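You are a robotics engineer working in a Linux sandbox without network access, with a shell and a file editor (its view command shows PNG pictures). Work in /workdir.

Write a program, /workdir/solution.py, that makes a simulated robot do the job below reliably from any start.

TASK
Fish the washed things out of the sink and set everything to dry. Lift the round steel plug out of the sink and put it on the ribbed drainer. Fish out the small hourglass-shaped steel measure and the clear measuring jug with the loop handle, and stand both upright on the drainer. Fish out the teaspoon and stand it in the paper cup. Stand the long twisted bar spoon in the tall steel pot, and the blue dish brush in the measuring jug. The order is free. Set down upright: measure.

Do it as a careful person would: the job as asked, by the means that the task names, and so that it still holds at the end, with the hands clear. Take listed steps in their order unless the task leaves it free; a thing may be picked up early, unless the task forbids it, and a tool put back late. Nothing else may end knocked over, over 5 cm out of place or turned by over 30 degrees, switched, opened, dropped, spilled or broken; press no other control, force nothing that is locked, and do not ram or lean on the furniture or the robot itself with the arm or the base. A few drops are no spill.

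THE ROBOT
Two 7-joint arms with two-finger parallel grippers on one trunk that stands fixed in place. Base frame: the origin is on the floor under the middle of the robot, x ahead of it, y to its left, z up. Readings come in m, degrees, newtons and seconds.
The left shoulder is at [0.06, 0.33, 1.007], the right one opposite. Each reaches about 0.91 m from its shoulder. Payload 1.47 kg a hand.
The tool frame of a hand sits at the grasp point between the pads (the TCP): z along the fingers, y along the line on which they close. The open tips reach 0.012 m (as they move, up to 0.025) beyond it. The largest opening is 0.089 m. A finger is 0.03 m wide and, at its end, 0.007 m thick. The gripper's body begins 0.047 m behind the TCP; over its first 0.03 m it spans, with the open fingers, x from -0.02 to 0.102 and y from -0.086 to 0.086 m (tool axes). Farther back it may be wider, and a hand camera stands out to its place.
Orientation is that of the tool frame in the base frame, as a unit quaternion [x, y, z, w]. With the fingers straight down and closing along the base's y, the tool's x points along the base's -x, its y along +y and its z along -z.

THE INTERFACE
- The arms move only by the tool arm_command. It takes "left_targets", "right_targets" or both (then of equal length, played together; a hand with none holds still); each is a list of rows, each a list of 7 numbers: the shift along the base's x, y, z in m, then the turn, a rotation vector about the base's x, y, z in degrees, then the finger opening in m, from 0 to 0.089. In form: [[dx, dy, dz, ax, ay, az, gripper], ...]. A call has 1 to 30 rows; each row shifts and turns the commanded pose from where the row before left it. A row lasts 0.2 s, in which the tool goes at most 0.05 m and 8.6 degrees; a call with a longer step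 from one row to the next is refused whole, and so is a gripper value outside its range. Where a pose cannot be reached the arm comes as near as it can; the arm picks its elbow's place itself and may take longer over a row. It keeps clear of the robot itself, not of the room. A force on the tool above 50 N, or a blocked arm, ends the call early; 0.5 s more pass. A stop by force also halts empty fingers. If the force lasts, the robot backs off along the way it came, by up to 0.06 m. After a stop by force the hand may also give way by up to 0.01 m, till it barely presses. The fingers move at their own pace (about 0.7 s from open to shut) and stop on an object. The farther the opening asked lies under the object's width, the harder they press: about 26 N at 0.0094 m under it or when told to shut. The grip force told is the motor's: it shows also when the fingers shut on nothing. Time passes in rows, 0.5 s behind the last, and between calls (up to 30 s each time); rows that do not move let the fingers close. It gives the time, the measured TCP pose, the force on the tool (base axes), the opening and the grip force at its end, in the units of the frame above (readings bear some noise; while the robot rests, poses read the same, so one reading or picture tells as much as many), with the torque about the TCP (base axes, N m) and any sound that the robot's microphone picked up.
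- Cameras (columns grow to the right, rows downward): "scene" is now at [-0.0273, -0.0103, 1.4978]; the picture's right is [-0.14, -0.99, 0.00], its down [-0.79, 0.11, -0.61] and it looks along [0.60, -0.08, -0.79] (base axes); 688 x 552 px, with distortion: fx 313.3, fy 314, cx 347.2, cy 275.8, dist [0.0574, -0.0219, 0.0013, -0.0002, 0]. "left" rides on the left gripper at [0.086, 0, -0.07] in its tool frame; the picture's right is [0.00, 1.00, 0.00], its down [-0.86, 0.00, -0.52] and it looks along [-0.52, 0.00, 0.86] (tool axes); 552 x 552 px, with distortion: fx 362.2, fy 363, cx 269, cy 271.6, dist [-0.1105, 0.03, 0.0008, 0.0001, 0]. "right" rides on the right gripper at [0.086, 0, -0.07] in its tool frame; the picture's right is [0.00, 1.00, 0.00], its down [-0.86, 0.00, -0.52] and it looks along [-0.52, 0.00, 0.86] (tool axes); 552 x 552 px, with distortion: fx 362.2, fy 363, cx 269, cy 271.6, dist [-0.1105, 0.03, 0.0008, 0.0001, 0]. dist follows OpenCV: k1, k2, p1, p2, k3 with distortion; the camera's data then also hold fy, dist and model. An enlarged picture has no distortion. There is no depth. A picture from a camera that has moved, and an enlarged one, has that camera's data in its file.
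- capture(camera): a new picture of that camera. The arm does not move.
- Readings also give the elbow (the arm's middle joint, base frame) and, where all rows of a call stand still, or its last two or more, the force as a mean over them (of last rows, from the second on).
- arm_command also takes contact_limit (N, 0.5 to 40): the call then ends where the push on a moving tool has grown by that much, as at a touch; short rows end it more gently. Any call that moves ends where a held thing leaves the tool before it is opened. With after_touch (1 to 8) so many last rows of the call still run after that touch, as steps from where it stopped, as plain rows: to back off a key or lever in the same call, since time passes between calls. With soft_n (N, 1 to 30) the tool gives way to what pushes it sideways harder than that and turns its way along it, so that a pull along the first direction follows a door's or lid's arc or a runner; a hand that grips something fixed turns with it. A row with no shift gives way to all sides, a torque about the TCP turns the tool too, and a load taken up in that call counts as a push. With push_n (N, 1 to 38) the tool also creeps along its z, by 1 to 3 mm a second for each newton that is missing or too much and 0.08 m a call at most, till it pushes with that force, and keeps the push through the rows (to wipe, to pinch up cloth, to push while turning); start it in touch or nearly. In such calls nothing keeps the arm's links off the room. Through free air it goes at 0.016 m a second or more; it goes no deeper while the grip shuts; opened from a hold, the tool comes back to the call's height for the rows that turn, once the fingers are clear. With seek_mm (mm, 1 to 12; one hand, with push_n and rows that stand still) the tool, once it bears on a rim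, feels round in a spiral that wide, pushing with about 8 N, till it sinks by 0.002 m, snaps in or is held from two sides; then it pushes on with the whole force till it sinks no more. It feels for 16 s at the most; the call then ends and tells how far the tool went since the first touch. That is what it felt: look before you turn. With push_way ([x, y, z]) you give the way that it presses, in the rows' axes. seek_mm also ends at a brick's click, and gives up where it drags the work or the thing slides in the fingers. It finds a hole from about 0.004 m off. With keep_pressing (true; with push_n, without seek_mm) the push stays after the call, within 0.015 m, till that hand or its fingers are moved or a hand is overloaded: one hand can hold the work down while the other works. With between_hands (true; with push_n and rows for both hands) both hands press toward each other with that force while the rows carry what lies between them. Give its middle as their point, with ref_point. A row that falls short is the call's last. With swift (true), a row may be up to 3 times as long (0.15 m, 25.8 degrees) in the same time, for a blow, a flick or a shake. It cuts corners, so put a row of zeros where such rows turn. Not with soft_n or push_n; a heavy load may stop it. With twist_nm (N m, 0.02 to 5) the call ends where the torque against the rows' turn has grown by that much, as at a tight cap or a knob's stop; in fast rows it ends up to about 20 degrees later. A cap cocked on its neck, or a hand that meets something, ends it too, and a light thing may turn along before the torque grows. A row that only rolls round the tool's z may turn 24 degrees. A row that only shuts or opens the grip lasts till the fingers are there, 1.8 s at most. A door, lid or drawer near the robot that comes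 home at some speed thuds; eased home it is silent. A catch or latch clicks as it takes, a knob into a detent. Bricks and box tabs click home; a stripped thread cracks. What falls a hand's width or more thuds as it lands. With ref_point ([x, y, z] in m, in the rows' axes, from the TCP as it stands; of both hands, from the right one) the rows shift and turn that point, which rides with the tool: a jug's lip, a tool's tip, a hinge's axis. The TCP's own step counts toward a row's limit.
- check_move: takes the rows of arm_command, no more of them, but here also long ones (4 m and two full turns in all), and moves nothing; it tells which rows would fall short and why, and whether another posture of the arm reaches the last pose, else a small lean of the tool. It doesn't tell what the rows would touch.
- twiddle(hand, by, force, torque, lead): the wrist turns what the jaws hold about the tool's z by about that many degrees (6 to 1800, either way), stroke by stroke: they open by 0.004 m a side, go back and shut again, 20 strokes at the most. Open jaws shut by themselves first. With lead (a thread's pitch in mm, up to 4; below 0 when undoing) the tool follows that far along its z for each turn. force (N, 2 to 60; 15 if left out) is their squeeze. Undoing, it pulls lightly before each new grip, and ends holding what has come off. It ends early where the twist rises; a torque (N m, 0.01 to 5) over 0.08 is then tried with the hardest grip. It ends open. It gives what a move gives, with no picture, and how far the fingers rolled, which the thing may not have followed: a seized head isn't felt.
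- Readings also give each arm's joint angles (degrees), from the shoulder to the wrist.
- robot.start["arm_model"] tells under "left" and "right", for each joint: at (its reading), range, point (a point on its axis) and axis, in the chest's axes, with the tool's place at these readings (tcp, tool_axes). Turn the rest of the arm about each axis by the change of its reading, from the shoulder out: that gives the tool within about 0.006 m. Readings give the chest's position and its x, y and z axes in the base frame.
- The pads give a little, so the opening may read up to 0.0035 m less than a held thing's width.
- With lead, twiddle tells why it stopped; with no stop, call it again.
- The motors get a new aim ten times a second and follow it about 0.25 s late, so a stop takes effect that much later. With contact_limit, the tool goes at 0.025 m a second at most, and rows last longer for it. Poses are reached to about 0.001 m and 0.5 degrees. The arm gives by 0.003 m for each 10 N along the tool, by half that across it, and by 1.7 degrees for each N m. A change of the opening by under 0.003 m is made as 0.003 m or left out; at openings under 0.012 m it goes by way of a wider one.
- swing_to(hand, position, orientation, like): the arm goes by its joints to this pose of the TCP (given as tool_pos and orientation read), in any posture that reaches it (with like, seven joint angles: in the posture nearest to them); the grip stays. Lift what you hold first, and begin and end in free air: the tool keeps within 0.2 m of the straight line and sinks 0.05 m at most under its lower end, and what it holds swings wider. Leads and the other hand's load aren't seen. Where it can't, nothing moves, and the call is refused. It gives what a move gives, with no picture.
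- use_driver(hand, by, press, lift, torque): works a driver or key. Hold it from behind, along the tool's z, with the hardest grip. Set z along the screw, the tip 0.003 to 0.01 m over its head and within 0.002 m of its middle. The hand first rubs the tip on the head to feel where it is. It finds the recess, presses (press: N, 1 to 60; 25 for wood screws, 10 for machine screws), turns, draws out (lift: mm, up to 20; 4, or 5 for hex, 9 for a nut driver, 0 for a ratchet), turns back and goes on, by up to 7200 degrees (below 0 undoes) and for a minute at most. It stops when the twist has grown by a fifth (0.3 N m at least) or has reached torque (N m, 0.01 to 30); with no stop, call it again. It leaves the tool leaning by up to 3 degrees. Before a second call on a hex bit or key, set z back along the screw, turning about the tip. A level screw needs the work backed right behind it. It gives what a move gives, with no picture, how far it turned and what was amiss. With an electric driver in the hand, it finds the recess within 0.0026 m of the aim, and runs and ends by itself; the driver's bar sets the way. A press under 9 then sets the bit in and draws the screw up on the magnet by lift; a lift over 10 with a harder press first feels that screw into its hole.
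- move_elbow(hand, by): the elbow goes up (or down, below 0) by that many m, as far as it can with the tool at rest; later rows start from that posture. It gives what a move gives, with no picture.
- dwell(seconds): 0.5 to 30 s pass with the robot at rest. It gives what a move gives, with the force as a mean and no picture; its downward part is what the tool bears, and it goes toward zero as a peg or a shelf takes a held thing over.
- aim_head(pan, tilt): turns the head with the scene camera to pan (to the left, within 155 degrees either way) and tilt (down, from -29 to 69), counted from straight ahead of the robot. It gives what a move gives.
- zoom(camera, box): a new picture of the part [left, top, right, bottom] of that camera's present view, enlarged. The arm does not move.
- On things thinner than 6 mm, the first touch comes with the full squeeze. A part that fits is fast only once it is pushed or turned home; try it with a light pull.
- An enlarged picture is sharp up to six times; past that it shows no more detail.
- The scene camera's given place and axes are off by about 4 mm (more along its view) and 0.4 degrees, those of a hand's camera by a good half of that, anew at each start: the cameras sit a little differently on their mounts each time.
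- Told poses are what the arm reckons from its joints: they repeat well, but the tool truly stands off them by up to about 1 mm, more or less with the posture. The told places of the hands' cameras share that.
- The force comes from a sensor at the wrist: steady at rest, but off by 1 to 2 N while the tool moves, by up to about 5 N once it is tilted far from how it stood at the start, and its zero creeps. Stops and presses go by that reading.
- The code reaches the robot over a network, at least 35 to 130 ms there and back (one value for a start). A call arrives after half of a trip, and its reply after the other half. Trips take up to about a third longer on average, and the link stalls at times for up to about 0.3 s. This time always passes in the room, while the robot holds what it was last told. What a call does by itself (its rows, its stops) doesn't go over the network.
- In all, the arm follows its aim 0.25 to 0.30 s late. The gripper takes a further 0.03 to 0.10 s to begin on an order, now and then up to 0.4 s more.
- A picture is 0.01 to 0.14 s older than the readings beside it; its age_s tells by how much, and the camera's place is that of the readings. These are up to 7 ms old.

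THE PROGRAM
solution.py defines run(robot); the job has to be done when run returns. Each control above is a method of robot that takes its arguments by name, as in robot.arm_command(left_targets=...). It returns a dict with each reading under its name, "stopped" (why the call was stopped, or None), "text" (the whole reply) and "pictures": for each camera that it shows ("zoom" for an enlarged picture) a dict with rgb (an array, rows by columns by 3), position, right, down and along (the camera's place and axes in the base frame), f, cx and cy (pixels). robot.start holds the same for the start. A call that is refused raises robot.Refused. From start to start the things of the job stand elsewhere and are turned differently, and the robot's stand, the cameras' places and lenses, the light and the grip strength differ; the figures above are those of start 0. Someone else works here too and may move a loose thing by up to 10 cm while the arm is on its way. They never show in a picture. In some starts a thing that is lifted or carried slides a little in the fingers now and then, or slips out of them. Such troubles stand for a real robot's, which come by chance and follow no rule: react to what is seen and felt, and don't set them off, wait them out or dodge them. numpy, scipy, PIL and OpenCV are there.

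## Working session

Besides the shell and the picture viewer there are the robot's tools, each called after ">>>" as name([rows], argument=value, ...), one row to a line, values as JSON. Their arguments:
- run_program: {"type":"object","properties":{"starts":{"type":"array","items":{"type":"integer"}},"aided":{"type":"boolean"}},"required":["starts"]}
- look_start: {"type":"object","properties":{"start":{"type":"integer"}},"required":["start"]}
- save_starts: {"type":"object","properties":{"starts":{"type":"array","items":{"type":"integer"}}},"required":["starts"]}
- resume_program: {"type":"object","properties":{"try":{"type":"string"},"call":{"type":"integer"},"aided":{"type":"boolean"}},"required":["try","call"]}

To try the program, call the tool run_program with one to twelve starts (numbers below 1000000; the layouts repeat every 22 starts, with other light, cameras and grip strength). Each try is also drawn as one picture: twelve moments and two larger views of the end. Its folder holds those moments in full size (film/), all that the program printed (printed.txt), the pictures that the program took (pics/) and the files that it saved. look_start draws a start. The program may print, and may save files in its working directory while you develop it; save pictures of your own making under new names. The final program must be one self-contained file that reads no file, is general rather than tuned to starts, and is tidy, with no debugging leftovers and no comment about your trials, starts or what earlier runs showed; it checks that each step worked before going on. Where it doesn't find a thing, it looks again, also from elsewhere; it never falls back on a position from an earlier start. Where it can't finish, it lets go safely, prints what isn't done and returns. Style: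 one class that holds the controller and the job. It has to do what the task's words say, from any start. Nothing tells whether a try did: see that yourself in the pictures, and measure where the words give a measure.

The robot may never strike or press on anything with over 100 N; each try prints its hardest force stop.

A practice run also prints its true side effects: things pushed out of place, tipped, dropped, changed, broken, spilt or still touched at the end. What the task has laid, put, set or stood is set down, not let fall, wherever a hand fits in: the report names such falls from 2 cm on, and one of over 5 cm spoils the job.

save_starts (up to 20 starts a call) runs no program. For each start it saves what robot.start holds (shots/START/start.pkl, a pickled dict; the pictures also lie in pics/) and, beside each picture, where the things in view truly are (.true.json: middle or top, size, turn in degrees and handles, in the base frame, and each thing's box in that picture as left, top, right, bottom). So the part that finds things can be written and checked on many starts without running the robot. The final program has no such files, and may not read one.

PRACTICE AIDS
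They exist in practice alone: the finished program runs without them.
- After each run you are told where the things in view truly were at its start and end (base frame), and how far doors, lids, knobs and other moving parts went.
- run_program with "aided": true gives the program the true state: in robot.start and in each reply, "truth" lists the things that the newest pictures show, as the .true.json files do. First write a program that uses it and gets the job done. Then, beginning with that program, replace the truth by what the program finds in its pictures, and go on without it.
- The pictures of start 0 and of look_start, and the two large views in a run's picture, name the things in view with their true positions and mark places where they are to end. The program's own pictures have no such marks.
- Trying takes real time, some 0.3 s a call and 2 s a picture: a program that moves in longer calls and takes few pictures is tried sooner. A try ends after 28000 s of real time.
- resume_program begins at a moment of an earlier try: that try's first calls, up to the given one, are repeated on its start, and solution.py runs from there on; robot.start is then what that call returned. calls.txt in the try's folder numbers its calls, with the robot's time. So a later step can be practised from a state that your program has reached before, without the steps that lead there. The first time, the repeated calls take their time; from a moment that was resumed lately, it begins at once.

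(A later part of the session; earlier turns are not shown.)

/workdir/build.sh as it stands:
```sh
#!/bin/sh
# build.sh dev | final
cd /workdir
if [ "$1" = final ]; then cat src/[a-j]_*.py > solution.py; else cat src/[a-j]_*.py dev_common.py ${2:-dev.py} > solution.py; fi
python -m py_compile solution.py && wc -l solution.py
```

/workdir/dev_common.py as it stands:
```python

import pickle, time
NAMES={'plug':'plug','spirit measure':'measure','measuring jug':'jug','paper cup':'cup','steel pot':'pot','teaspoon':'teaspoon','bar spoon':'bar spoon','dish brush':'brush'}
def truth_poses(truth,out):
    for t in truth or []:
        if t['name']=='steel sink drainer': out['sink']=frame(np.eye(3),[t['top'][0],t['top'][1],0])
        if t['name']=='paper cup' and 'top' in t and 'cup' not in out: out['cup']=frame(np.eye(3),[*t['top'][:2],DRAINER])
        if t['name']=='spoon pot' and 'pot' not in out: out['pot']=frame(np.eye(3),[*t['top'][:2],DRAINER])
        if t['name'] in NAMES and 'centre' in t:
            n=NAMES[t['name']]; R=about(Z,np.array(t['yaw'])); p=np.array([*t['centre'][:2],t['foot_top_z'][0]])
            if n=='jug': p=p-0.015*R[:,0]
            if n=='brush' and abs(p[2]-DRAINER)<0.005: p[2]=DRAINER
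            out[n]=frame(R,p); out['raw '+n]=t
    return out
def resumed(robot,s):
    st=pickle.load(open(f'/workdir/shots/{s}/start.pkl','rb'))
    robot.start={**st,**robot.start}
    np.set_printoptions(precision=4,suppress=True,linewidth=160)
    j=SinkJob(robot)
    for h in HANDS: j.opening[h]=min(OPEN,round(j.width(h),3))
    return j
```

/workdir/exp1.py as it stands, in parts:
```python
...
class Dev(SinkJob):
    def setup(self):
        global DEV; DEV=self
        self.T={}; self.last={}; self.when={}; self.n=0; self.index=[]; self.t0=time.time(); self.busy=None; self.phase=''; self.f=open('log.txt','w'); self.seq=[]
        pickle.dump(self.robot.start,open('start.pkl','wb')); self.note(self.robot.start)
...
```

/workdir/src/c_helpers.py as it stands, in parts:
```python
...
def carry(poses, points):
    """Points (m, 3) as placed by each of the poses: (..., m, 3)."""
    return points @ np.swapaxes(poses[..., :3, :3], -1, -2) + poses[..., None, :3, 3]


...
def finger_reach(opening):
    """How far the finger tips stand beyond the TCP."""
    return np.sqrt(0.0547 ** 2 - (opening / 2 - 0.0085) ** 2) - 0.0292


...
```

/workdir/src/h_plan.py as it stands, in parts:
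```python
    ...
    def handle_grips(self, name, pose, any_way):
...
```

```bash
cd /workdir && cat > /tmp/t.py <<'EOF'
import sys; sys.argv=['x']
exec(open('/workdir/off_plan.py').read().split("def whole")[0])
j=setup(5)
P=j.things['teaspoon']
g,p=j.handle_grips('teaspoon',P,True)
L=np.linalg.inv(P)@g
for i in np.argsort(p)[:40:2]:
    l=L[i]; tip=finger_reach(0.008)
    c=carry(l,np.array([(-0.015,0,tip),(0.015,0,tip),(-0.015,0,tip-0.012),(0.015,0,tip-0.012)]))
    print(round(p[i],2),'z',l[:3,2].round(2),'corners',c[:,[0,2]].round(3).tolist())
EOF
python /tmp/t.py; cat exp1.py
```

```text
0.33 z [ 0.26  0.   -0.97] corners [[-0.015, -0.0], [0.014, 0.007], [-0.018, 0.011], [0.011, 0.019]]
0.43 z [-0.07  0.   -1.  ] corners [[0.009, -0.0], [-0.021, 0.002], [0.01, 0.012], [-0.02, 0.014]]
0.67 z [ 0.5   0.   -0.87] corners [[-0.013, -0.001], [0.013, 0.014], [-0.019, 0.01], [0.007, 0.025]]
0.67 z [-0.26 -0.   -0.97] corners [[-0.021, 0.007], [0.008, -0.0], [-0.018, 0.019], [0.011, 0.011]]
0.67 z [ 0.26  0.   -0.97] corners [[0.002, -0.0], [0.031, 0.007], [-0.001, 0.011], [0.028, 0.019]]
0.69 z [ 0.26  0.   -0.97] corners [[-0.033, -0.0], [-0.004, 0.007], [-0.036, 0.011], [-0.007, 0.019]]
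1.01 z [-0.5  -0.   -0.87] corners [[-0.02, 0.014], [0.006, -0.001], [-0.014, 0.025], [0.012, 0.01]]
1.01 z [ 0.5   0.   -0.87] corners [[0.03, 0.014], [0.004, -0.001], [0.024, 0.025], [-0.002, 0.01]]
1.03 z [ 0.5   0.   -0.87] corners [[-0.031, -0.001], [-0.005, 0.014], [-0.037, 0.01], [-0.011, 0.025]]
1.59 z [-0.07  0.   -1.  ] corners [[-0.038, 0.002], [-0.008, -0.0], [-0.037, 0.014], [-0.007, 0.012]]
1.83 z [-0.26 -0.   -0.97] corners [[-0.038, 0.007], [-0.009, -0.0], [-0.035, 0.019], [-0.006, 0.011]]
1.9 z [ 0.26 -0.17 -0.95] corners [[-0.015, 0.001], [0.014, 0.009], [-0.018, 0.013], [0.011, 0.02]]
1.9 z [ 0.26  0.17 -0.95] corners [[0.014, 0.009], [-0.015, 0.001], [0.011, 0.02], [-0.018, 0.013]]
1.95 z [-0.07  0.   -1.  ] corners [[-0.056, 0.002], [-0.026, -0.0], [-0.055, 0.014], [-0.025, 0.012]]
1.99 z [-0.07 -0.17 -0.98] corners [[-0.021, 0.004], [0.009, 0.001], [-0.02, 0.015], [0.01, 0.013]]
1.99 z [-0.07  0.17 -0.98] corners [[-0.021, 0.004], [0.009, 0.001], [-0.02, 0.015], [0.01, 0.013]]
2.17 z [-0.5  -0.   -0.87] corners [[-0.037, 0.014], [-0.011, -0.001], [-0.031, 0.025], [-0.005, 0.01]]
2.19 z [-0.26 -0.   -0.97] corners [[-0.056, 0.007], [-0.027, -0.0], [-0.053, 0.019], [-0.024, 0.011]]
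2.23 z [ 0.5  -0.15 -0.85] corners [[0.013, 0.016], [-0.013, 0.001], [0.007, 0.026], [-0.019, 0.011]]
2.23 z [ 0.5   0.15 -0.85] corners [[-0.013, 0.001], [0.013, 0.016], [-0.019, 0.011], [0.007, 0.026]]
import traceback,sys
CEN={'jug':[0.015,0,0.0725],'measure':[0,0,0.044],'plug':[0,0,0.0135],'teaspoon':[0,0,0.007],'bar spoon':[0,0,0.0035],'brush':[0,0,0.0195],'cup':[0,0,0.056],'pot':[0,0,0.065]}
_follow=follow
def follow(views,name,believed,spread,random,pivot=None):
    p,s=_follow(views,name,believed,spread,random,pivot)
    DEV.log(f'      follow {name} {"held" if pivot is not None else ""} n{len(views)} s {s:.2f} shift {displacement(name,p,believed)*1000:.1f} err {DEV.err(name,p)} was {DEV.err(name,believed)}'); return p,s
class Dev(SinkJob):
    def setup(self):
        global DEV; DEV=self
        self.T={}; self.last={}; self.when={}; self.n=0; self.index=[]; self.t0=time.time(); self.busy=None; self.phase=''; self.f=open('log.txt','w'); self.seq=[]
        pickle.dump(self.robot.start,open('start.pkl','wb')); self.note(self.robot.start)
    def log(self,*a): print(f"{self.state['time_s']:6.1f}",*a,file=self.f,flush=True)
    def say(self,*a): self.log(*a); print(f"{self.state['time_s']:.0f}s",*a)
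    def err(self,n,P):
        t=self.last.get(n)
        if not t: return '-'
        return f"{np.round((carry(P,np.array([CEN[n]]))[0]-t['centre'])*1000).astype(int)}{'' if self.when[n]>=self.n-2 else '(old)'} tilt {np.degrees(np.arccos(np.clip(P[2,2],-1,1))):.0f}/{t['tilt']:.0f}"
    def note(self,r):
        N=truth_poses(r.get('truth'),{}); self.T.update(N)
        for k,t in N.items():
            if k.startswith('raw '):
                n=k[4:]; o=self.last.get(n); self.last[n]=t; self.when[n]=self.n
                if o and n not in (self.busy,self.held()) and (norm(np.subtract(o['centre'],t['centre']))>0.006 or abs(o['tilt']-t['tilt'])>12):
                    self.say('!! MOVED',n,'in',self.phase,o['centre'],o['yaw'],o['tilt'],'->',t['centre'],t['yaw'],t['tilt'])
        return N
    def call(self,control,**a):
        r=super().call(control,**a)
        if control=='zoom':
            N=self.note(r); p=r['pictures']['zoom']; cv2.imwrite(f'd{self.n:03d}.png',p['rgb'][...,::-1])
            self.index.append(dict(n=self.n,tag=self.phase,cam=a['camera'],zoom=True,pic={k:v for k,v in p.items() if k!='rgb'},state={k:v for k,v in self.state.items() if k not in('pictures','text','truth','arm_model')},T=dict(self.T),seen=[k[4:] for k in N if k.startswith('raw ')],things=dict(self.things),load=dict(self.load),opening=dict(self.opening),unsure=set(self.unsure),sink=self.sink,head=self.head,mounts=dict(self.mounts)))
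            self.log(f'    pic {self.n} {a["camera"]}'); self.n+=1; pickle.dump(self.index,open('index.pkl','wb'))
        elif r.get('stopped') or r.get('sound'): self.log('    stop',control,r.get('stopped'),r.get('sound'),[r[h+'_ft_force'] for h in HANDS])
        return r
    def locate(self,views,least):
        u=set(self.unsure); super().locate(views,least)
        for n in u: self.log('   locate',n,'MISSING' if n in self.unsure else self.err(n,self.things[n]),'settled' if self.settled(n) else '', self.last.get(n) if n in self.unsure else '')
        if not self.unsure and not self.held(): self.busy=None
    def sightings(self,name,views):
        f=super().sightings(name,views); self.log('      sight',name,views[0].level,len(views),'%.2f'%max([s for s,_ in f]+[0])); return f
    def standing(self,name,views):
        s,p=super().standing(name,views); self.log(f'      standing {name} n{len(views)} s {s:.2f} err {self.err(name,p)}'); return s,p
    def search(self): self.phase='search'; self.log('== search',self.unsure); self.seq.append('S'); super().search()
    def next_move(self,names):
        t=time.time(); m=super().next_move(names); self.log('== plan',m.name,m.aim,m.hand,round(m.cost,1),'%.0fs'%(time.time()-t),'real',round(time.time()-self.t0)); self.seq.append(f'{m.name[:3]}:{m.aim[0]}{(m.hand or "-")[0]}'); return m
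    def reach(self,move,opening):
        self.phase='reach '+move.name; self.busy=None; g=super().reach(move,opening); self.busy=move.name
        self.log('   reached',np.round((self.tool(move.hand)-self.things[move.name]@move.grip)[:3,3]*1000,1),'tool tilt %.0f'%np.degrees(np.arccos(-self.tool(move.hand)[2,2]))); return g
    def holds(self,hand,name): self.log('   width',name,self.width(hand),self.state[hand+'_grasp_force']); return super().holds(hand,name)
    def put(self,hand): self.phase='put '+self.held(); self.log('== put',self.held()); super().put(hand); self.busy=None
    def short_of(self,hand,goal):
        d=super().short_of(hand,goal)
        if sys._getframe(1).f_code.co_name!='glide' or d>0.003: self.log('   short',np.round((self.tool(hand)-goal)[:3,3]*1000,1),'w',self.width(hand))
        return d
    def swing(self,hand,goal):
        t=self.state['time_s']; super().swing(hand,goal); self.log(f"    swing {hand} {self.state['time_s']-t:.1f}s to",self.tool(hand)[:3,3].round(3))
    def inspect_load(self,hand,views):
        s=super().inspect_load(hand,views)
        if s>0.008: self.say('!! slid',self.held(),round(s*1000),self.err(self.held(),self.tool(hand)@self.load[hand][1]))
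        return s
    def attempt(self,action,*a):
        try: return action(*a)
        except (LookupError,ValueError): self.say('!! BUG',traceback.format_exc()[-500:]); return None
        except RuntimeError as e:
            self.say('!! setback',self.phase,':',str(e)[:150]); self.log('   tools',[self.tool(h)[:3,3].round(3) for h in HANDS],[self.width(h) for h in HANDS],self.state.get('sound')); return None

VARIANTS=[(-0.038,30,0),(-0.038,15,0),(-0.025,30,0),(0.005,15,0),(0.012,-30,0),(-0.012,-15,0),(-0.038,-4,0),(0.047,-15,0),(-0.012,30,0),(-0.038,42,0)]
class Exp(Dev):
    def check(self,*a,**k): pass
    def glance(self,*a): return []
    def truth_now(self,hand):
        self.call('zoom',camera=hand,box=[0,0,552,552]); 
        if self.when.get('teaspoon')!=self.n-1: self.call('zoom',camera='scene',box=[0,0,688,552])
        t=self.last['teaspoon']; return (np.linalg.inv(self.tool(hand))@np.r_[t['centre'],1])[:3]*1000,t['tilt']
    def trial(self,x,tilt,roll):
        name='teaspoon'; pose=self.things[name]
        x,tl,rl,flip=grid((x,),(tilt,),(roll,),(0,180))
        spine=np.array([end for cone in SHAPES[name][:2] for end in cone[:2]])
        axes=heading(pose[:3,0])@about(X,rl)@about(Y,-tl)@DOWN@about(Z,flip)
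        spots=carry(pose,np.stack([x,0*x,np.interp(x,spine[:,0],spine[:,2])],1))
        bowl=x[0]>0.04; JAWS[name]=(0.026,0.05) if bowl else (0.008,0.032)
        if bowl: spots=spots-axes[:,:,0]*(0.011*np.clip(axes[:,2,0]/0.06,-1,1))[:,None]
        grips=self.low_grips(axes,spots,self.ground(pose[:3,3]),JAWS[name][0])
        opts=[(c,h,b,i) for h in HANDS for c,b,i in self.picks(name,h,grips,np.zeros(2),JAWS[name][1])[:1]]
        if not opts: return 'no pick'
        c,hand,before,i=min(opts,key=lambda o:o[0]+0.3*norm(o[2]-self.joints(o[1])))
        self.hand=hand; self.misses[name].clear(); self.w=[]
        m=Move(c,name,'stopover',hand,before,np.linalg.inv(pose)@grips[i])
        self.take(m); home=self.tool(hand); self.w.append(self.width(hand)); a,ta=self.truth_now(hand)
        for k in range(3): self.call('dwell',seconds=3); self.w.append(self.width(hand))
        b,tb=self.truth_now(hand)
        for k in range(2):
            rows=[[*map(float,d*s),0,0,0,0] for d in (0.02*Z,0.012*X,0.012*Y) for s in (1,-1,-1,1,1,-1,-1,1)]
            r=self.call('arm_command',**{hand+'_targets':rows}); self.w.append(self.width(hand))
            if r['stopped']: raise RuntimeError('shake '+r['stopped'])
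        c,tc=self.truth_now(hand)
        self.glide(hand,shifted(home,-0.04*Z),step=0.01); self.glide(hand,shifted(home,-0.052*Z),step=0.002,touch=3)
        self.load[hand]=None; self.set_fingers(hand,JAWS[name][1]); self.glide(hand,self.way_out(name,self.tool(hand)),step=0.015)
        return f'ok drift {np.round(b-a).astype(int)} {np.round(c-a).astype(int)} tilt {ta} {tb} {tc}'
    def go(self):
        self.find_sink(); self.search(); self.busy='teaspoon'; self.hand='right'
        if self.edge_gaps('teaspoon',self.things['teaspoon'][None],FLOOR)[0]<0.09:
            m=self.plan('teaspoon','stopover')
            if np.isfinite(m.cost): self.attempt(self.take,m); self.attempt(self.put,m.hand); self.hand=m.hand
        for rep in range(2):
            for v in VARIANTS:
                for h in HANDS: self.load[h]=None
                self.attempt(self.back_off,self.hand) ; self.truth_now(self.hand); self.things['teaspoon']=self.T['teaspoon']; self.unsure.clear(); self.busy='teaspoon'; t0=self.last['teaspoon']['tilt']; self.w=[]
                try: out=self.trial(*v)
                except RuntimeError as e: out='FAIL '+str(e)[:70]
                self.log('RESULT',v,'rest',t0,[round(w*1000,1) for w in self.w],out)
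    def say(self,*a): self.log(*a)
def run(robot):
    np.set_printoptions(precision=3,suppress=True,linewidth=200)
    j=Exp(robot); j.setup()
    try: j.go()
    except Exception: print(traceback.format_exc()[-900:])
```

```bash
cd /workdir && ./build.sh final && cp solution.py old/final_v1.py
```

```text
1641 solution.py
```

>>> run_program(starts=[89,90,91,92,93,94,95,96,97,98,99,100])

```text
start 89: the program ran to its end; ended at 394 s after 224 calls; force stops 0; side effects: none; picture: runs/023_start89/film.png
truly, at the start (base frame, m): plug middle [0.586, -0.253, 0.63], turned 90.0 degrees; steel sink drainer top [0.581, 0.27, 0.895], turned -90.0 degrees; spirit measure middle [0.642, -0.171, 0.661], turned -58.0 degrees; bar spoon middle [0.381, 0.225, 0.899], turned 114.0 degrees; teaspoon middle [0.74, -0.211, 0.624], turned -100.0 degrees; paper cup top [0.541, 0.274, 0.9], turned 22.0 degrees; measuring jug middle [0.433, -0.301, 0.689], turned -146.0 degrees; dish brush middle [0.673, 0.22, 0.915], turned 95.0 degrees; jug top [0.445, -0.293, 0.621], turned -146.0 degrees; paper cup middle [0.541, 0.274, 0.951], turned 22.0 degrees; steel pot middle [0.574, 0.124, 0.96], turned 180.0 degrees
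truly, at the end (base frame, m): plug middle [0.727, 0.245, 0.908], turned 150.0 degrees; steel sink drainer top [0.581, 0.27, 0.895], turned -90.0 degrees; spirit measure middle [0.757, 0.423, 0.939], turned 2.0 degrees; bar spoon middle [0.605, 0.107, 1.025], turned 150.0 degrees; teaspoon middle [0.551, 0.287, 0.965], turned -115.0 degrees; paper cup top [0.541, 0.274, 0.9], turned 22.0 degrees; measuring jug middle [0.468, 0.404, 0.967], turned 150.0 degrees; dish brush middle [0.482, 0.361, 1.01], turned 91.0 degrees; jug top [0.481, 0.397, 0.899], turned 150.0 degrees
truly, parts that move: steel sink cold tap head turns from 0 (shut) to 85 (open) degrees: 0 at the start, 0 to 0 on the way, 0 at the end; steel sink hot tap head turns from 0 (shut) to 85 (open) degrees: 0 at the start, 0 to 0 on the way, 0 at the end
everything is set to dry

start 90: the program ran to its end; ended at 1562 s after 676 calls; force stops 2, the hardest at 65 N; side effects: none; picture: runs/023_start90/film.png
truly, at the start (base frame, m): plug middle [0.538, -0.195, 0.63], turned -94.0 degrees; steel sink drainer top [0.531, 0.32, 0.895], turned -90.0 degrees; spirit measure middle [0.579, -0.107, 0.661], turned -137.0 degrees; bar spoon middle [0.31, 0.25, 0.899], turned 90.0 degrees; teaspoon middle [0.376, -0.106, 0.624], turned 106.0 degrees; paper cup top [0.544, 0.274, 0.9], turned 89.0 degrees; measuring jug middle [0.444, -0.357, 0.689], turned -49.0 degrees; dish brush middle [0.67, 0.477, 0.915], turned 129.0 degrees; jug top [0.434, -0.346, 0.621], turned -49.0 degrees; steel pot middle [0.513, 0.124, 0.96], turned 59.0 degrees; paper cup middle [0.544, 0.274, 0.951], turned 89.0 degrees; steel sink hot tap head middle [0.796, -0.113, 1.073], turned to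 0.0 degrees (shut 0.0, open 85.0)
truly, at the end (base frame, m): plug middle [0.708, 0.272, 0.908], turned -39.0 degrees; steel sink drainer top [0.531, 0.32, 0.895], turned -90.0 degrees; spirit measure middle [0.683, 0.156, 0.939], turned 163.0 degrees; bar spoon middle [0.485, 0.146, 1.026], turned -34.0 degrees; teaspoon middle [0.549, 0.282, 0.961], turned -118.0 degrees; paper cup top [0.544, 0.274, 0.9], turned 89.0 degrees; measuring jug middle [0.444, 0.454, 0.967], turned 151.0 degrees; dish brush middle [0.687, 0.27, 0.915], turned 103.0 degrees; jug top [0.457, 0.447, 0.899], turned 151.0 degrees
truly, parts that move: steel sink hot tap head turns from 0 (shut) to 85 (open) degrees: 0 at the start, 0 to 0 on the way, 0 at the end; steel sink cold tap head turns from 0 (shut) to 85 (open) degrees: 0 at the start, 0 to 0 on the way, 0 at the end; spray bottle trigger turns from 0 (shut) to 20 (open) degrees: -0 at the start, -0 to -0 on the way, -0 at the end
setback: not where expected: brush
setback: the left arm stopped: stopped (left hand): the held thing left the tool; the commanded pose is now the measured one
setback: the grip missed the brush
setback: the left arm stopped: stopped in row 3 (left hand): the force on the tool passed its limit at 60 N (the readings are from after the stop); the commanded pose is now the measured one
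setback: the grip missed the brush
setback: not where expected: brush
setback: the left arm stopped: stopped in row 3 (left hand): the force on the tool passed its limit at 65 N (the readings are from after the stop); the commanded pose is now the measured one
setback: the grip missed the brush
setback: not where expected: brush
setback: the grip missed the brush
not done: brush

start 91: the program ran to its end; ended at 908 s after 476 calls; force stops 0; side effects: jug tipped; paper cup was pushed out of place; spoon pot was pushed out of place; picture: runs/023_start91/film.png
truly, at the start (base frame, m): plug middle [0.666, -0.131, 0.63], turned 94.0 degrees; steel sink drainer top [0.681, 0.37, 0.895], turned -90.0 degrees; spirit measure middle [0.754, -0.044, 0.661], turned 43.0 degrees; bar spoon middle [0.439, 0.349, 0.899], turned -92.0 degrees; spoon pot top [0.755, 0.186, 0.899], turned -78.0 degrees; teaspoon middle [0.673, 0.047, 0.624], turned 16.0 degrees; paper cup top [0.754, 0.348, 0.9], turned -175.0 degrees; measuring jug middle [0.83, -0.312, 0.69], turned -95.0 degrees; dish brush middle [0.78, 0.495, 0.915], turned 5.0 degrees; jug top [0.831, -0.298, 0.621], turned -95.0 degrees
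truly, at the end (base frame, m): plug middle [0.531, 0.323, 0.908], turned -117.0 degrees; steel sink drainer top [0.681, 0.37, 0.895], turned -90.0 degrees; spirit measure middle [0.606, 0.221, 0.939], turned 43.0 degrees; bar spoon middle [0.765, 0.319, 1.026], turned 123.0 degrees; spoon pot top [0.749, 0.352, 0.899], turned -66.0 degrees; teaspoon middle [0.809, 0.44, 0.963], turned -177.0 degrees; paper cup top [0.796, 0.444, 0.9], turned -38.0 degrees; measuring jug middle [0.689, -0.232, 0.665], turned -84.0 degrees; dish brush middle [0.78, 0.495, 0.915], turned 5.0 degrees; jug top [0.619, -0.224, 0.667], turned -84.0 degrees
truly, parts that move: steel sink hot tap head turns from 0 (shut) to 85 (open) degrees: 0 at the start, 0 to 0 on the way, 0 at the end; spray bottle trigger turns from 0 (shut) to 20 (open) degrees: -0 at the start, -0 to -0 on the way, -0 at the end
setback: not where expected: jug
setback: not where expected: bar spoon
setback: not where expected: teaspoon
setback: not where expected: jug
setback: no way to take up: jug
setback: no way to take up: jug
not done: jug, brush

start 92: the program ran to its end; ended at 414 s after 248 calls; force stops 0; side effects: none; picture: runs/023_start92/film.png
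truly, at the start (base frame, m): plug middle [0.574, -0.241, 0.63], turned -92.0 degrees; steel sink drainer top [0.581, 0.27, 0.895], turned -90.0 degrees; spirit measure middle [0.751, -0.138, 0.661], turned -88.0 degrees; bar spoon middle [0.497, 0.235, 0.899], turned 158.0 degrees; spoon pot top [0.647, 0.109, 0.899], turned 86.0 degrees; teaspoon middle [0.667, -0.208, 0.624], turned -82.0 degrees; paper cup top [0.367, 0.432, 0.9], turned 90.0 degrees; measuring jug middle [0.496, -0.426, 0.689], turned -9.0 degrees; dish brush middle [0.547, 0.433, 0.915], turned -29.0 degrees; jug top [0.481, -0.424, 0.621], turned -9.0 degrees; paper cup middle [0.367, 0.432, 0.951], turned 90.0 degrees; steel pot middle [0.647, 0.109, 0.96], turned 86.0 degrees
truly, at the end (base frame, m): plug middle [0.751, 0.27, 0.908], turned -28.0 degrees; steel sink drainer top [0.581, 0.27, 0.895], turned -90.0 degrees; spirit measure middle [0.455, 0.32, 0.939], turned -58.0 degrees; bar spoon middle [0.665, 0.141, 1.025], turned -120.0 degrees; spoon pot top [0.647, 0.109, 0.899], turned 86.0 degrees; teaspoon middle [0.365, 0.441, 0.961], turned -90.0 degrees; paper cup top [0.366, 0.432, 0.9], turned 90.0 degrees; measuring jug middle [0.436, 0.161, 0.967], turned 123.0 degrees; dish brush middle [0.424, 0.122, 1.016], turned 60.0 degrees; jug top [0.444, 0.148, 0.899], turned 123.0 degrees; paper cup middle [0.366, 0.432, 0.951], turned 90.0 degrees
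truly, parts that move: spray bottle trigger turns from 0 (shut) to 20 (open) degrees: -0 at the start, -0 to -0 on the way, -0 at the end; steel sink hot tap head turns from 0 (shut) to 85 (open) degrees: 0 at the start, 0 to 0 on the way, 0 at the end
setback: not where expected: plug
setback: not where expected: plug
everything is set to dry

start 93: the program ran to its end; ended at 404 s after 246 calls; force stops 0; side effects: none; picture: runs/023_start93/film.png
truly, at the start (base frame, m): plug middle [0.617, -0.257, 0.63], turned 19.0 degrees; steel sink drainer top [0.631, 0.27, 0.895], turned -90.0 degrees; spirit measure middle [0.717, -0.139, 0.661], turned -149.0 degrees; bar spoon middle [0.41, 0.2, 0.899], turned 90.0 degrees; spoon pot top [0.723, 0.106, 0.899], turned 119.0 degrees; teaspoon middle [0.619, -0.094, 0.624], turned -109.0 degrees; paper cup top [0.538, 0.264, 0.9], turned -119.0 degrees; measuring jug middle [0.764, -0.28, 0.689], turned 95.0 degrees; dish brush middle [0.77, 0.372, 0.915], turned -29.0 degrees; jug top [0.765, -0.295, 0.621], turned 95.0 degrees; paper cup middle [0.538, 0.264, 0.951], turned -119.0 degrees; steel pot middle [0.723, 0.106, 0.96], turned 119.0 degrees
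truly, at the end (base frame, m): plug middle [0.482, 0.12, 0.908], turned 142.0 degrees; steel sink drainer top [0.631, 0.27, 0.895], turned -90.0 degrees; spirit measure middle [0.557, 0.12, 0.939], turned -115.0 degrees; bar spoon middle [0.754, 0.088, 1.025], turned 149.0 degrees; spoon pot top [0.723, 0.106, 0.899], turned 119.0 degrees; teaspoon middle [0.545, 0.277, 0.963], turned -120.0 degrees; paper cup top [0.538, 0.264, 0.9], turned -119.0 degrees; measuring jug middle [0.471, 0.385, 0.967], turned -128.0 degrees; dish brush middle [0.463, 0.426, 1.017], turned -59.0 degrees; jug top [0.48, 0.396, 0.899], turned -128.0 degrees
truly, parts that move: steel sink hot tap head turns from 0 (shut) to 85 (open) degrees: 0 at the start, 0 to 0 on the way, 0 at the end; spray bottle trigger turns from 0 (shut) to 20 (open) degrees: -0 at the start, -0 to -0 on the way, -0 at the end
everything is set to dry

start 94: the program ran to its end; ended at 438 s after 240 calls; force stops 0; side effects: none; picture: runs/023_start94/film.png
truly, at the start (base frame, m): plug middle [0.486, -0.153, 0.63], turned 90.0 degrees; steel sink drainer top [0.481, 0.37, 0.895], turned -90.0 degrees; spirit measure middle [0.521, 0.053, 0.661], turned -129.0 degrees; bar spoon middle [0.26, 0.3, 0.899], turned 90.0 degrees; spoon pot top [0.526, 0.313, 0.899], turned -101.0 degrees; teaspoon middle [0.492, -0.084, 0.624], turned -176.0 degrees; paper cup top [0.351, 0.46, 0.9], turned -140.0 degrees; measuring jug middle [0.37, -0.307, 0.689], turned -18.0 degrees; dish brush middle [0.576, 0.496, 0.915], turned -36.0 degrees; jug top [0.356, -0.302, 0.621], turned -18.0 degrees; paper cup middle [0.351, 0.46, 0.951], turned -140.0 degrees; steel pot middle [0.526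, 0.313, 0.96], turned -101.0 degrees; steel sink hot tap head middle [0.746, -0.063, 1.073], turned to 0.0 degrees (shut 0.0, open 85.0)
truly, at the end (base frame, m): plug middle [0.656, 0.52, 0.908], turned -152.0 degrees; steel sink drainer top [0.481, 0.37, 0.895], turned -90.0 degrees; spirit measure middle [0.657, 0.221, 0.939], turned 52.0 degrees; bar spoon middle [0.49, 0.315, 1.026], turned -5.0 degrees; teaspoon middle [0.358, 0.449, 0.963], turned 119.0 degrees; paper cup top [0.351, 0.46, 0.9], turned -140.0 degrees; measuring jug middle [0.393, 0.238, 0.967], turned -29.0 degrees; dish brush middle [0.349, 0.264, 1.014], turned -31.0 degrees; jug top [0.381, 0.245, 0.899], turned -29.0 degrees; paper cup middle [0.351, 0.46, 0.951], turned -140.0 degrees
truly, parts that move: steel sink hot tap head turns from 0 (shut) to 85 (open) degrees: 0 at the start, 0 to 0 on the way, 0 at the end; steel sink cold tap head turns from 0 (shut) to 85 (open) degrees: 0 at the start, 0 to 0 on the way, 0 at the end; spray bottle trigger turns from 0 (shut) to 20 (open) degrees: -0 at the start, -0 to -0 on the way, -0 at the end
setback: not where expected: brush
everything is set to dry

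start 95: the program ran to its end; ended at 817 s after 387 calls; force stops 0; side effects: bar spoon on the floor; picture: runs/023_start95/film.png
truly, at the start (base frame, m): plug middle [0.528, -0.191, 0.63], turned -124.0 degrees; steel sink drainer top [0.531, 0.32, 0.895], turned -90.0 degrees; spirit measure middle [0.381, 0.023, 0.661], turned 73.0 degrees; bar spoon middle [0.31, 0.25, 0.899], turned 90.0 degrees; teaspoon middle [0.331, -0.222, 0.624], turned -128.0 degrees; paper cup top [0.572, 0.196, 0.9], turned -27.0 degrees; measuring jug middle [0.627, -0.349, 0.689], turned -159.0 degrees; dish brush middle [0.599, 0.452, 0.915], turned 100.0 degrees; jug top [0.641, -0.344, 0.621], turned -159.0 degrees; steel pot middle [0.41, 0.197, 0.96], turned 149.0 degrees; paper cup middle [0.572, 0.196, 0.951], turned -27.0 degrees
truly, at the end (base frame, m): plug middle [0.456, 0.445, 0.908], turned 1.0 degrees; steel sink drainer top [0.531, 0.32, 0.895], turned -90.0 degrees; spirit measure middle [0.579, 0.371, 0.939], turned -132.0 degrees; bar spoon middle [-0.005, 0.528, 0.004], turned -46.0 degrees; spoon pot top [0.41, 0.197, 0.899], turned 149.0 degrees; teaspoon middle [0.606, 0.426, 0.902], turned 104.0 degrees; paper cup top [0.572, 0.196, 0.9], turned -27.0 degrees; measuring jug middle [0.385, 0.359, 0.967], turned -6.0 degrees; dish brush middle [0.357, 0.39, 1.017], turned -60.0 degrees; jug top [0.371, 0.36, 0.899], turned -6.0 degrees
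truly, parts that move: steel sink cold tap head turns from 0 (shut) to 85 (open) degrees: 0 at the start, 0 to 0 on the way, 0 at the end; steel sink hot tap head turns from 0 (shut) to 85 (open) degrees: 0 at the start, 0 to 0 on the way, 0 at the end
setback: the right arm stopped: stopped (right hand): the held thing left the tool; the commanded pose is now the measured one
setback: the right arm stopped: stopped (right hand): the held thing left the tool; the commanded pose is now the measured one
not to be found: bar spoon
setback: not where expected: teaspoon
setback: not where expected: teaspoon
setback: not where expected: teaspoon
not to be found: bar spoon
not done: bar spoon

start 96: the program ran to its end; ended at 424 s after 238 calls; force stops 0; side effects: none; picture: runs/023_start96/film.png
truly, at the start (base frame, m): plug middle [0.654, -0.199, 0.63], turned 20.0 degrees; spirit measure middle [0.61, -0.062, 0.661], turned -67.0 degrees; bar spoon middle [0.517, 0.141, 0.899], turned 7.0 degrees; spoon pot top [0.746, 0.125, 0.899], turned -69.0 degrees; teaspoon middle [0.487, -0.2, 0.624], turned 40.0 degrees; paper cup top [0.603, 0.315, 0.9], turned 157.0 degrees; measuring jug middle [0.485, -0.367, 0.689], turned -167.0 degrees; dish brush middle [0.45, 0.359, 0.915], turned -98.0 degrees; paper cup middle [0.603, 0.315, 0.951], turned 157.0 degrees
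truly, at the end (base frame, m): plug middle [0.48, 0.444, 0.908], turned -10.0 degrees; steel sink drainer top [0.631, 0.32, 0.895], turned -90.0 degrees; spirit measure middle [0.606, 0.497, 0.939], turned 113.0 degrees; bar spoon middle [0.737, 0.09, 1.027], turned 81.0 degrees; spoon pot top [0.746, 0.125, 0.899], turned -69.0 degrees; teaspoon middle [0.612, 0.315, 0.961], turned -178.0 degrees; paper cup top [0.603, 0.315, 0.9], turned 157.0 degrees; measuring jug middle [0.786, 0.432, 0.967], turned -71.0 degrees; dish brush middle [0.806, 0.431, 1.014], turned 149.0 degrees; jug top [0.781, 0.446, 0.899], turned -71.0 degrees
truly, parts that move: steel sink hot tap head turns from 0 (shut) to 85 (open) degrees: 0 at the start, 0 to 0 on the way, 0 at the end; steel sink cold tap head turns from 0 (shut) to 85 (open) degrees: 0 at the start, 0 to 0 on the way, 0 at the end; spray bottle trigger turns from 0 (shut) to 20 (open) degrees: -0 at the start, -0 to -0 on the way, -0 at the end
setback: not where expected: brush
everything is set to dry

start 97: the program ran to its end; ended at 325 s after 186 calls; force stops 0; side effects: none; picture: runs/023_start97/film.png
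truly, at the start (base frame, m): plug middle [0.498, -0.456, 0.63], turned -11.0 degrees; steel sink drainer top [0.481, 0.07, 0.895], turned -90.0 degrees; spirit measure middle [0.656, -0.398, 0.661], turned -139.0 degrees; bar spoon middle [0.315, -0.075, 0.9], turned -46.0 degrees; teaspoon middle [0.327, -0.27, 0.624], turned 171.0 degrees; paper cup top [0.524, 0.031, 0.9], turned -153.0 degrees; measuring jug middle [0.423, -0.633, 0.689], turned -160.0 degrees; dish brush middle [0.393, 0.178, 0.915], turned 88.0 degrees; jug top [0.437, -0.628, 0.621], turned -160.0 degrees; paper cup middle [0.524, 0.031, 0.951], turned -153.0 degrees; steel pot middle [0.5, -0.121, 0.96], turned -162.0 degrees
truly, at the end (base frame, m): plug middle [0.304, 0.22, 0.908], turned 50.0 degrees; steel sink drainer top [0.481, 0.07, 0.895], turned -90.0 degrees; spirit measure middle [0.657, -0.079, 0.939], turned -49.0 degrees; bar spoon middle [0.482, -0.089, 1.025], turned -61.0 degrees; spoon pot top [0.5, -0.121, 0.899], turned -162.0 degrees; teaspoon middle [0.535, 0.038, 0.962], turned -150.0 degrees; measuring jug middle [0.598, 0.195, 0.967], turned -6.0 degrees; dish brush middle [0.614, 0.195, 1.015], turned 179.0 degrees; jug top [0.583, 0.197, 0.899], turned -6.0 degrees
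truly, parts that move: steel sink hot tap head turns from 0 (shut) to 85 (open) degrees: 0 at the start, 0 to 0 on the way, 0 at the end; spray bottle trigger turns from 0 (shut) to 20 (open) degrees: -0 at the start, -0 to -0 on the way, -0 at the end
everything is set to dry

start 98: the program ran to its end; ended at 488 s after 304 calls; force stops 0; side effects: none; picture: runs/023_start98/film.png
truly, at the start (base frame, m): plug middle [0.657, -0.19, 0.63], turned 126.0 degrees; steel sink drainer top [0.631, 0.32, 0.895], turned -90.0 degrees; spirit measure middle [0.775, -0.024, 0.661], turned 0.0 degrees; bar spoon middle [0.478, 0.172, 0.9], turned 148.0 degrees; spoon pot top [0.683, 0.215, 0.899], turned 166.0 degrees; teaspoon middle [0.508, -0.062, 0.624], turned -45.0 degrees; paper cup top [0.528, 0.521, 0.9], turned 165.0 degrees; measuring jug middle [0.486, -0.268, 0.689], turned 96.0 degrees; dish brush middle [0.736, 0.467, 0.915], turned -5.0 degrees; jug top [0.488, -0.283, 0.621], turned 96.0 degrees; paper cup middle [0.528, 0.521, 0.951], turned 165.0 degrees; steel pot middle [0.683, 0.215, 0.96], turned 166.0 degrees
truly, at the end (base frame, m): plug middle [0.701, 0.395, 0.908], turned 108.0 degrees; steel sink drainer top [0.631, 0.32, 0.895], turned -90.0 degrees; spirit measure middle [0.457, 0.163, 0.939], turned 29.0 degrees; bar spoon middle [0.714, 0.233, 1.025], turned -151.0 degrees; spoon pot top [0.683, 0.215, 0.899], turned 166.0 degrees; teaspoon middle [0.541, 0.529, 0.963], turned -149.0 degrees; paper cup top [0.528, 0.521, 0.9], turned 165.0 degrees; measuring jug middle [0.501, 0.334, 0.967], turned 127.0 degrees; dish brush middle [0.531, 0.287, 1.007], turned 125.0 degrees; jug top [0.51, 0.322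, 0.899], turned 127.0 degrees
truly, parts that move: steel sink hot tap head turns from 0 (shut) to 85 (open) degrees: 0 at the start, 0 to 0 on the way, 0 at the end; steel sink cold tap head turns from 0 (shut) to 85 (open) degrees: 0 at the start, 0 to 0 on the way, 0 at the end; spray bottle trigger turns from 0 (shut) to 20 (open) degrees: -0 at the start, -0 to -0 on the way, -0 at the end
setback: not where expected: plug
setback: the left arm stopped: stopped in row 5 (left hand): the held thing left the tool; the commanded pose is now the measured one
everything is set to dry

start 99: the program ran to its end; ended at 507 s after 297 calls; force stops 0; side effects: none; picture: runs/023_start99/film.png
truly, at the start (base frame, m): plug middle [0.68, -0.146, 0.63], turned 64.0 degrees; steel sink drainer top [0.681, 0.37, 0.895], turned -90.0 degrees; spirit measure middle [0.625, 0.04, 0.661], turned -146.0 degrees; bar spoon middle [0.46, 0.3, 0.899], turned 90.0 degrees; spoon pot top [0.634, 0.182, 0.899], turned 1.0 degrees; teaspoon middle [0.563, -0.185, 0.624], turned 86.0 degrees; paper cup top [0.533, 0.247, 0.9], turned -90.0 degrees; measuring jug middle [0.673, -0.339, 0.689], turned -178.0 degrees; dish brush middle [0.726, 0.41, 0.915], turned -60.0 degrees; jug top [0.688, -0.338, 0.621], turned -178.0 degrees; paper cup middle [0.533, 0.247, 0.951], turned -90.0 degrees; steel pot middle [0.634, 0.182, 0.96], turned 1.0 degrees
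truly, at the end (base frame, m): plug middle [0.533, 0.421, 0.908], turned -86.0 degrees; steel sink drainer top [0.681, 0.37, 0.895], turned -90.0 degrees; spirit measure middle [0.531, 0.544, 0.939], turned 34.0 degrees; bar spoon middle [0.64, 0.146, 1.027], turned 91.0 degrees; teaspoon middle [0.542, 0.259, 0.964], turned -118.0 degrees; paper cup top [0.533, 0.247, 0.9], turned -90.0 degrees; measuring jug middle [0.621, 0.345, 0.967], turned 179.0 degrees; dish brush middle [0.677, 0.346, 1.015], turned -180.0 degrees; jug top [0.635, 0.345, 0.899], turned 179.0 degrees
truly, parts that move: steel sink hot tap head turns from 0 (shut) to 85 (open) degrees: 0 at the start, 0 to 0 on the way, 0 at the end
setback: not where expected: teaspoon
setback: not where expected: jug
everything is set to dry

start 100: the program ran to its end; ended at 319 s after 196 calls; force stops 0; side effects: none; picture: runs/023_start100/film.png
truly, at the start (base frame, m): plug middle [0.586, -0.203, 0.63], turned 90.0 degrees; steel sink drainer top [0.581, 0.32, 0.895], turned -90.0 degrees; spirit measure middle [0.674, -0.131, 0.661], turned -120.0 degrees; bar spoon middle [0.456, 0.294, 0.899], turned 3.0 degrees; spoon pot top [0.694, 0.252, 0.899], turned 32.0 degrees; teaspoon middle [0.46, -0.305, 0.624], turned -95.0 degrees; paper cup top [0.56, 0.175, 0.9], turned 21.0 degrees; measuring jug middle [0.61, -0.354, 0.689], turned 116.0 degrees; dish brush middle [0.427, 0.445, 0.915], turned 133.0 degrees; jug top [0.616, -0.367, 0.621], turned 116.0 degrees; paper cup middle [0.56, 0.175, 0.951], turned 21.0 degrees; steel pot middle [0.694, 0.252, 0.96], turned 32.0 degrees
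truly, at the end (base frame, m): plug middle [0.73, 0.444, 0.908], turned 145.0 degrees; steel sink drainer top [0.581, 0.32, 0.895], turned -90.0 degrees; spirit measure middle [0.382, 0.146, 0.939], turned -60.0 degrees; bar spoon middle [0.657, 0.252, 1.027], turned -1.0 degrees; spoon pot top [0.694, 0.252, 0.899], turned 32.0 degrees; teaspoon middle [0.567, 0.188, 0.963], turned -121.0 degrees; paper cup top [0.56, 0.175, 0.9], turned 21.0 degrees; measuring jug middle [0.434, 0.257, 0.967], turned -89.0 degrees; dish brush middle [0.458, 0.25, 1.008], turned 128.0 degrees; jug top [0.434, 0.272, 0.899], turned -89.0 degrees
truly, parts that move: steel sink cold tap head turns from 0 (shut) to 85 (open) degrees: 0 at the start, 0 to 0 on the way, 0 at the end; spray bottle trigger turns from 0 (shut) to 20 (open) degrees: -0 at the start, -0 to -0 on the way, -0 at the end
everything is set to dry
```

```bash
cd /workdir && ls runs/023_start90 && ls runs/023_start90/pics | head -8 && ls runs/023_start90/pics | wc -l && head -c 1500 runs/023_start90/calls.txt; cat ds.py
```

```text
calls.txt
film
film.png
pics
printed.txt
solution.py
000_left.json
000_left.png
000_right.json
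000_right.png
000_scene.json
000_scene.png
005_zoom.json
005_zoom.png
456
1 3.5 s swing_to
2 7.1 s swing_to
3 8.3 s aim_head
4 8.3 s zoom
5 8.8 s zoom
6 10.3 s swing_to
7 12.4 s swing_to
8 14.5 s swing_to
9 15.7 s swing_to
10 15.8 s zoom
11 19.4 s swing_to
12 19.4 s zoom
13 22.2 s swing_to
14 23.6 s swing_to
15 23.6 s zoom
16 25.1 s swing_to
17 25.1 s zoom
18 26.9 s swing_to
19 26.9 s zoom
20 46.8 s arm_command
21 48.8 s swing_to
22 50.9 s swing_to
23 50.9 s zoom
24 51.0 s zoom
25 54.0 s arm_command
26 54.1 s zoom
27 54.1 s zoom
28 56.6 s arm_command
29 58.0 s arm_command
30 59.8 s arm_command
31 66.5 s swing_to
32 68.2 s swing_to
33 70.0 s swing_to
34 71.1 s swing_to
35 71.2 s zoom
36 71.2 s zoom
37 72.7 s arm_command
38 75.2 s arm_command
39 76.2 s arm_command
40 78.4 s arm_command
41 79.6 s arm_command
42 81.8 s arm_command
43 81.9 s zoom
44 82.0 s zoom
45 88.1 s arm_command
46 91.0 s swing_to
47 92.3 s swing_to
48 93.5 s swing_to
49 93.6 s zoom
50 93.7 s zoom
51 95.3 s arm_command
52 95.4 s zoom
53 95.5 s zoom
54 97.8 s arm_command
55 99.2 s arm_command
56 101.0 s arm_command
57 103.7 s swing_to
58 105.1 s swing_to
59 107.3 s swing_to
60 107.3 s zoom
61 107.4 s zoom
62 109.5 s arm_command
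63 112.0 s arm_command
64 113.0 s arm_command
65 115.9 s arm_command
66 117.1 s arm_command
67 119.1 s arm_command
68 119.2 s zoom
69 119.2 s zoom
70 125.4 s arm_command
71 127.6 s swing_to
72 129.1 s swing_to
73 129.9 s swing_to
74 130.0 s zoom
75 130.1 s zoom
76 133.3 s arm_command
77 133.3 s zoom
78 133.4 s zoom
79 135.7 s arm_command
80 137.1 s arm_commandimport sys,json,pickle,time,glob,os
os.environ['OMP_NUM_THREADS']='1'; os.environ['OPENBLAS_NUM_THREADS']='1'
exec(''.join(open(f).read() for f in sorted(glob.glob('/workdir/src/[a-j]_*.py')))+open('/workdir/dev_common.py').read())
cv2.setNumThreads(1)
np.set_printoptions(precision=3,suppress=True,linewidth=170)
class Fake:
    class Refused(Exception): pass
    def __init__(s,st): s.start=st
def runs(): return sorted(os.path.dirname(f) for f in glob.glob('/workdir/runs/01[0-4]*/index.pkl'))
def index(r):
    I=pickle.load(open(r+'/index.pkl','rb'))
    for d in I: d['run']=r
    return I
def pic(d,und=True):
    p=dict(d['pic']); p['rgb']=cv2.imread(f"{d['run']}/d{d['n']:03d}.png")[...,::-1].copy()
    if und and p.get('dist') is not None:
        K=np.array([[p['f'],0,p['cx']],[0,p['fy'],p['cy']],[0,0,1]]); K2=K.copy(); K2[0,0]=K2[1,1]=p['f']*(0.97 if p['dist'][0]<0 else 1.03)
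        m=cv2.initUndistortRectifyMap(K,np.array(p['dist']),None,K2,p['rgb'].shape[1::-1],cv2.CV_32FC1)
        p['rgb']=cv2.remap(p['rgb'],*m,cv2.INTER_CUBIC,borderMode=cv2.BORDER_REPLICATE); p['f']=K2[0,0]; del p['dist'],p['fy']
    return p
def show(im,f='v/a.png'): cv2.imwrite('/workdir/'+f,np.clip(im[...,::-1] if im.ndim==3 else im,0,255).astype(np.uint8))
def start_of(r):
    s=int(r.split('start')[-1]); f=r+'/start.pkl'
    return pickle.load(open(f if os.path.exists(f) else f'/workdir/shots/{s if s<26 else s%22}/start.pkl','rb'))
def newjob(r): return SinkJob(Fake(start_of(r)))
def view(j,d,level):
    j.state={**j.state,**d['state']}; v=j.as_view(pic(d),d['cam'],level); v.d=d; return v
def pts(v,E,P):
    p=carry(P,E[:,:3]); t=E[:,3:6]@P[:3,:3].T; s=unit(p-v.pose[:3,3]); fa=(t*s).sum(1,keepdims=True); sq=np.sqrt(np.maximum(1-fa**2,1e-4))
    k=np.clip(E[:,7:8]*fa/sq,-1,1); o=(np.cross(t,s)*np.sign(E[:,6:7])*np.sqrt(1-k*k)+(s-t*fa)*k)/sq; p=p+o*np.abs(E[:,6:7]); t=t+o*E[:,7:8]
    return project(v,p-0.001*t),project(v,p+0.001*t)
def overlay(v,items,size=440,crop=True,pad=1.15):
    A=[pts(v,np.vstack(E) if isinstance(E,list) else E,P) for E,P in items]; a=np.vstack([x[0] for x in A]); b=np.vstack([x[1] for x in A])
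    lo,hi=a.min(0),a.max(0); m=(lo+hi)/2; h=(hi-lo).max()/2*pad+4
    if not crop: m=np.array(v.rgb.shape[1::-1])/2; h=m.max()
    s=size/2/h; im=cv2.warpAffine((v.rgb*(0.7+0.3*v.seen[...,None])).astype(np.uint8),np.array([[s,0,size/2-s*m[0]],[0,s,size/2-s*m[1]]]),(size,size),flags=cv2.INTER_CUBIC)
    for k,(a,b) in enumerate(A):
      for x,y in zip((a-m)*s+size/2,(b-m)*s+size/2):
        if np.abs(x).max()<5000: cv2.line(im,tuple((x*16).astype(int).tolist()),tuple((y*16).astype(int).tolist()),((0,255,0),(255,0,255))[k%2 if len(A)==2 else 0],1,cv2.LINE_AA,4)
    return im
def sheet(ims,cols,f='v/a.png'):
    ims=ims+[ims[0]*0]*(-len(ims)%cols); show(np.vstack([np.hstack(ims[k:k+cols]) for k in range(0,len(ims),cols)]),f)
def label(im,t): cv2.putText(im,t,(3,14),0,0.45,(255,255,0),1); return im
def restore(r):
    I=index(r); j=newjob(r); return I,j
def dview(j,d,level=DRAINER):
    j.sink,j.things,j.unsure,j.mounts,j.head,j.load=d['sink'],dict(d['things']),set(d['unsure']),d['mounts'],d['head'],dict(d['load']); return view(j,d,level)
def crop(v,pts,size=300):
    uv=project(v,pts); lo,hi=uv.min(0),uv.max(0); m=(lo+hi)/2; h=(hi-lo).max()/2*1.1+4; s=size/2/h
    return cv2.warpAffine(v.rgb,np.array([[s,0,size/2-s*m[0]],[0,s,size/2-s*m[1]]]),(size,size),flags=cv2.INTER_CUBIC)
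```

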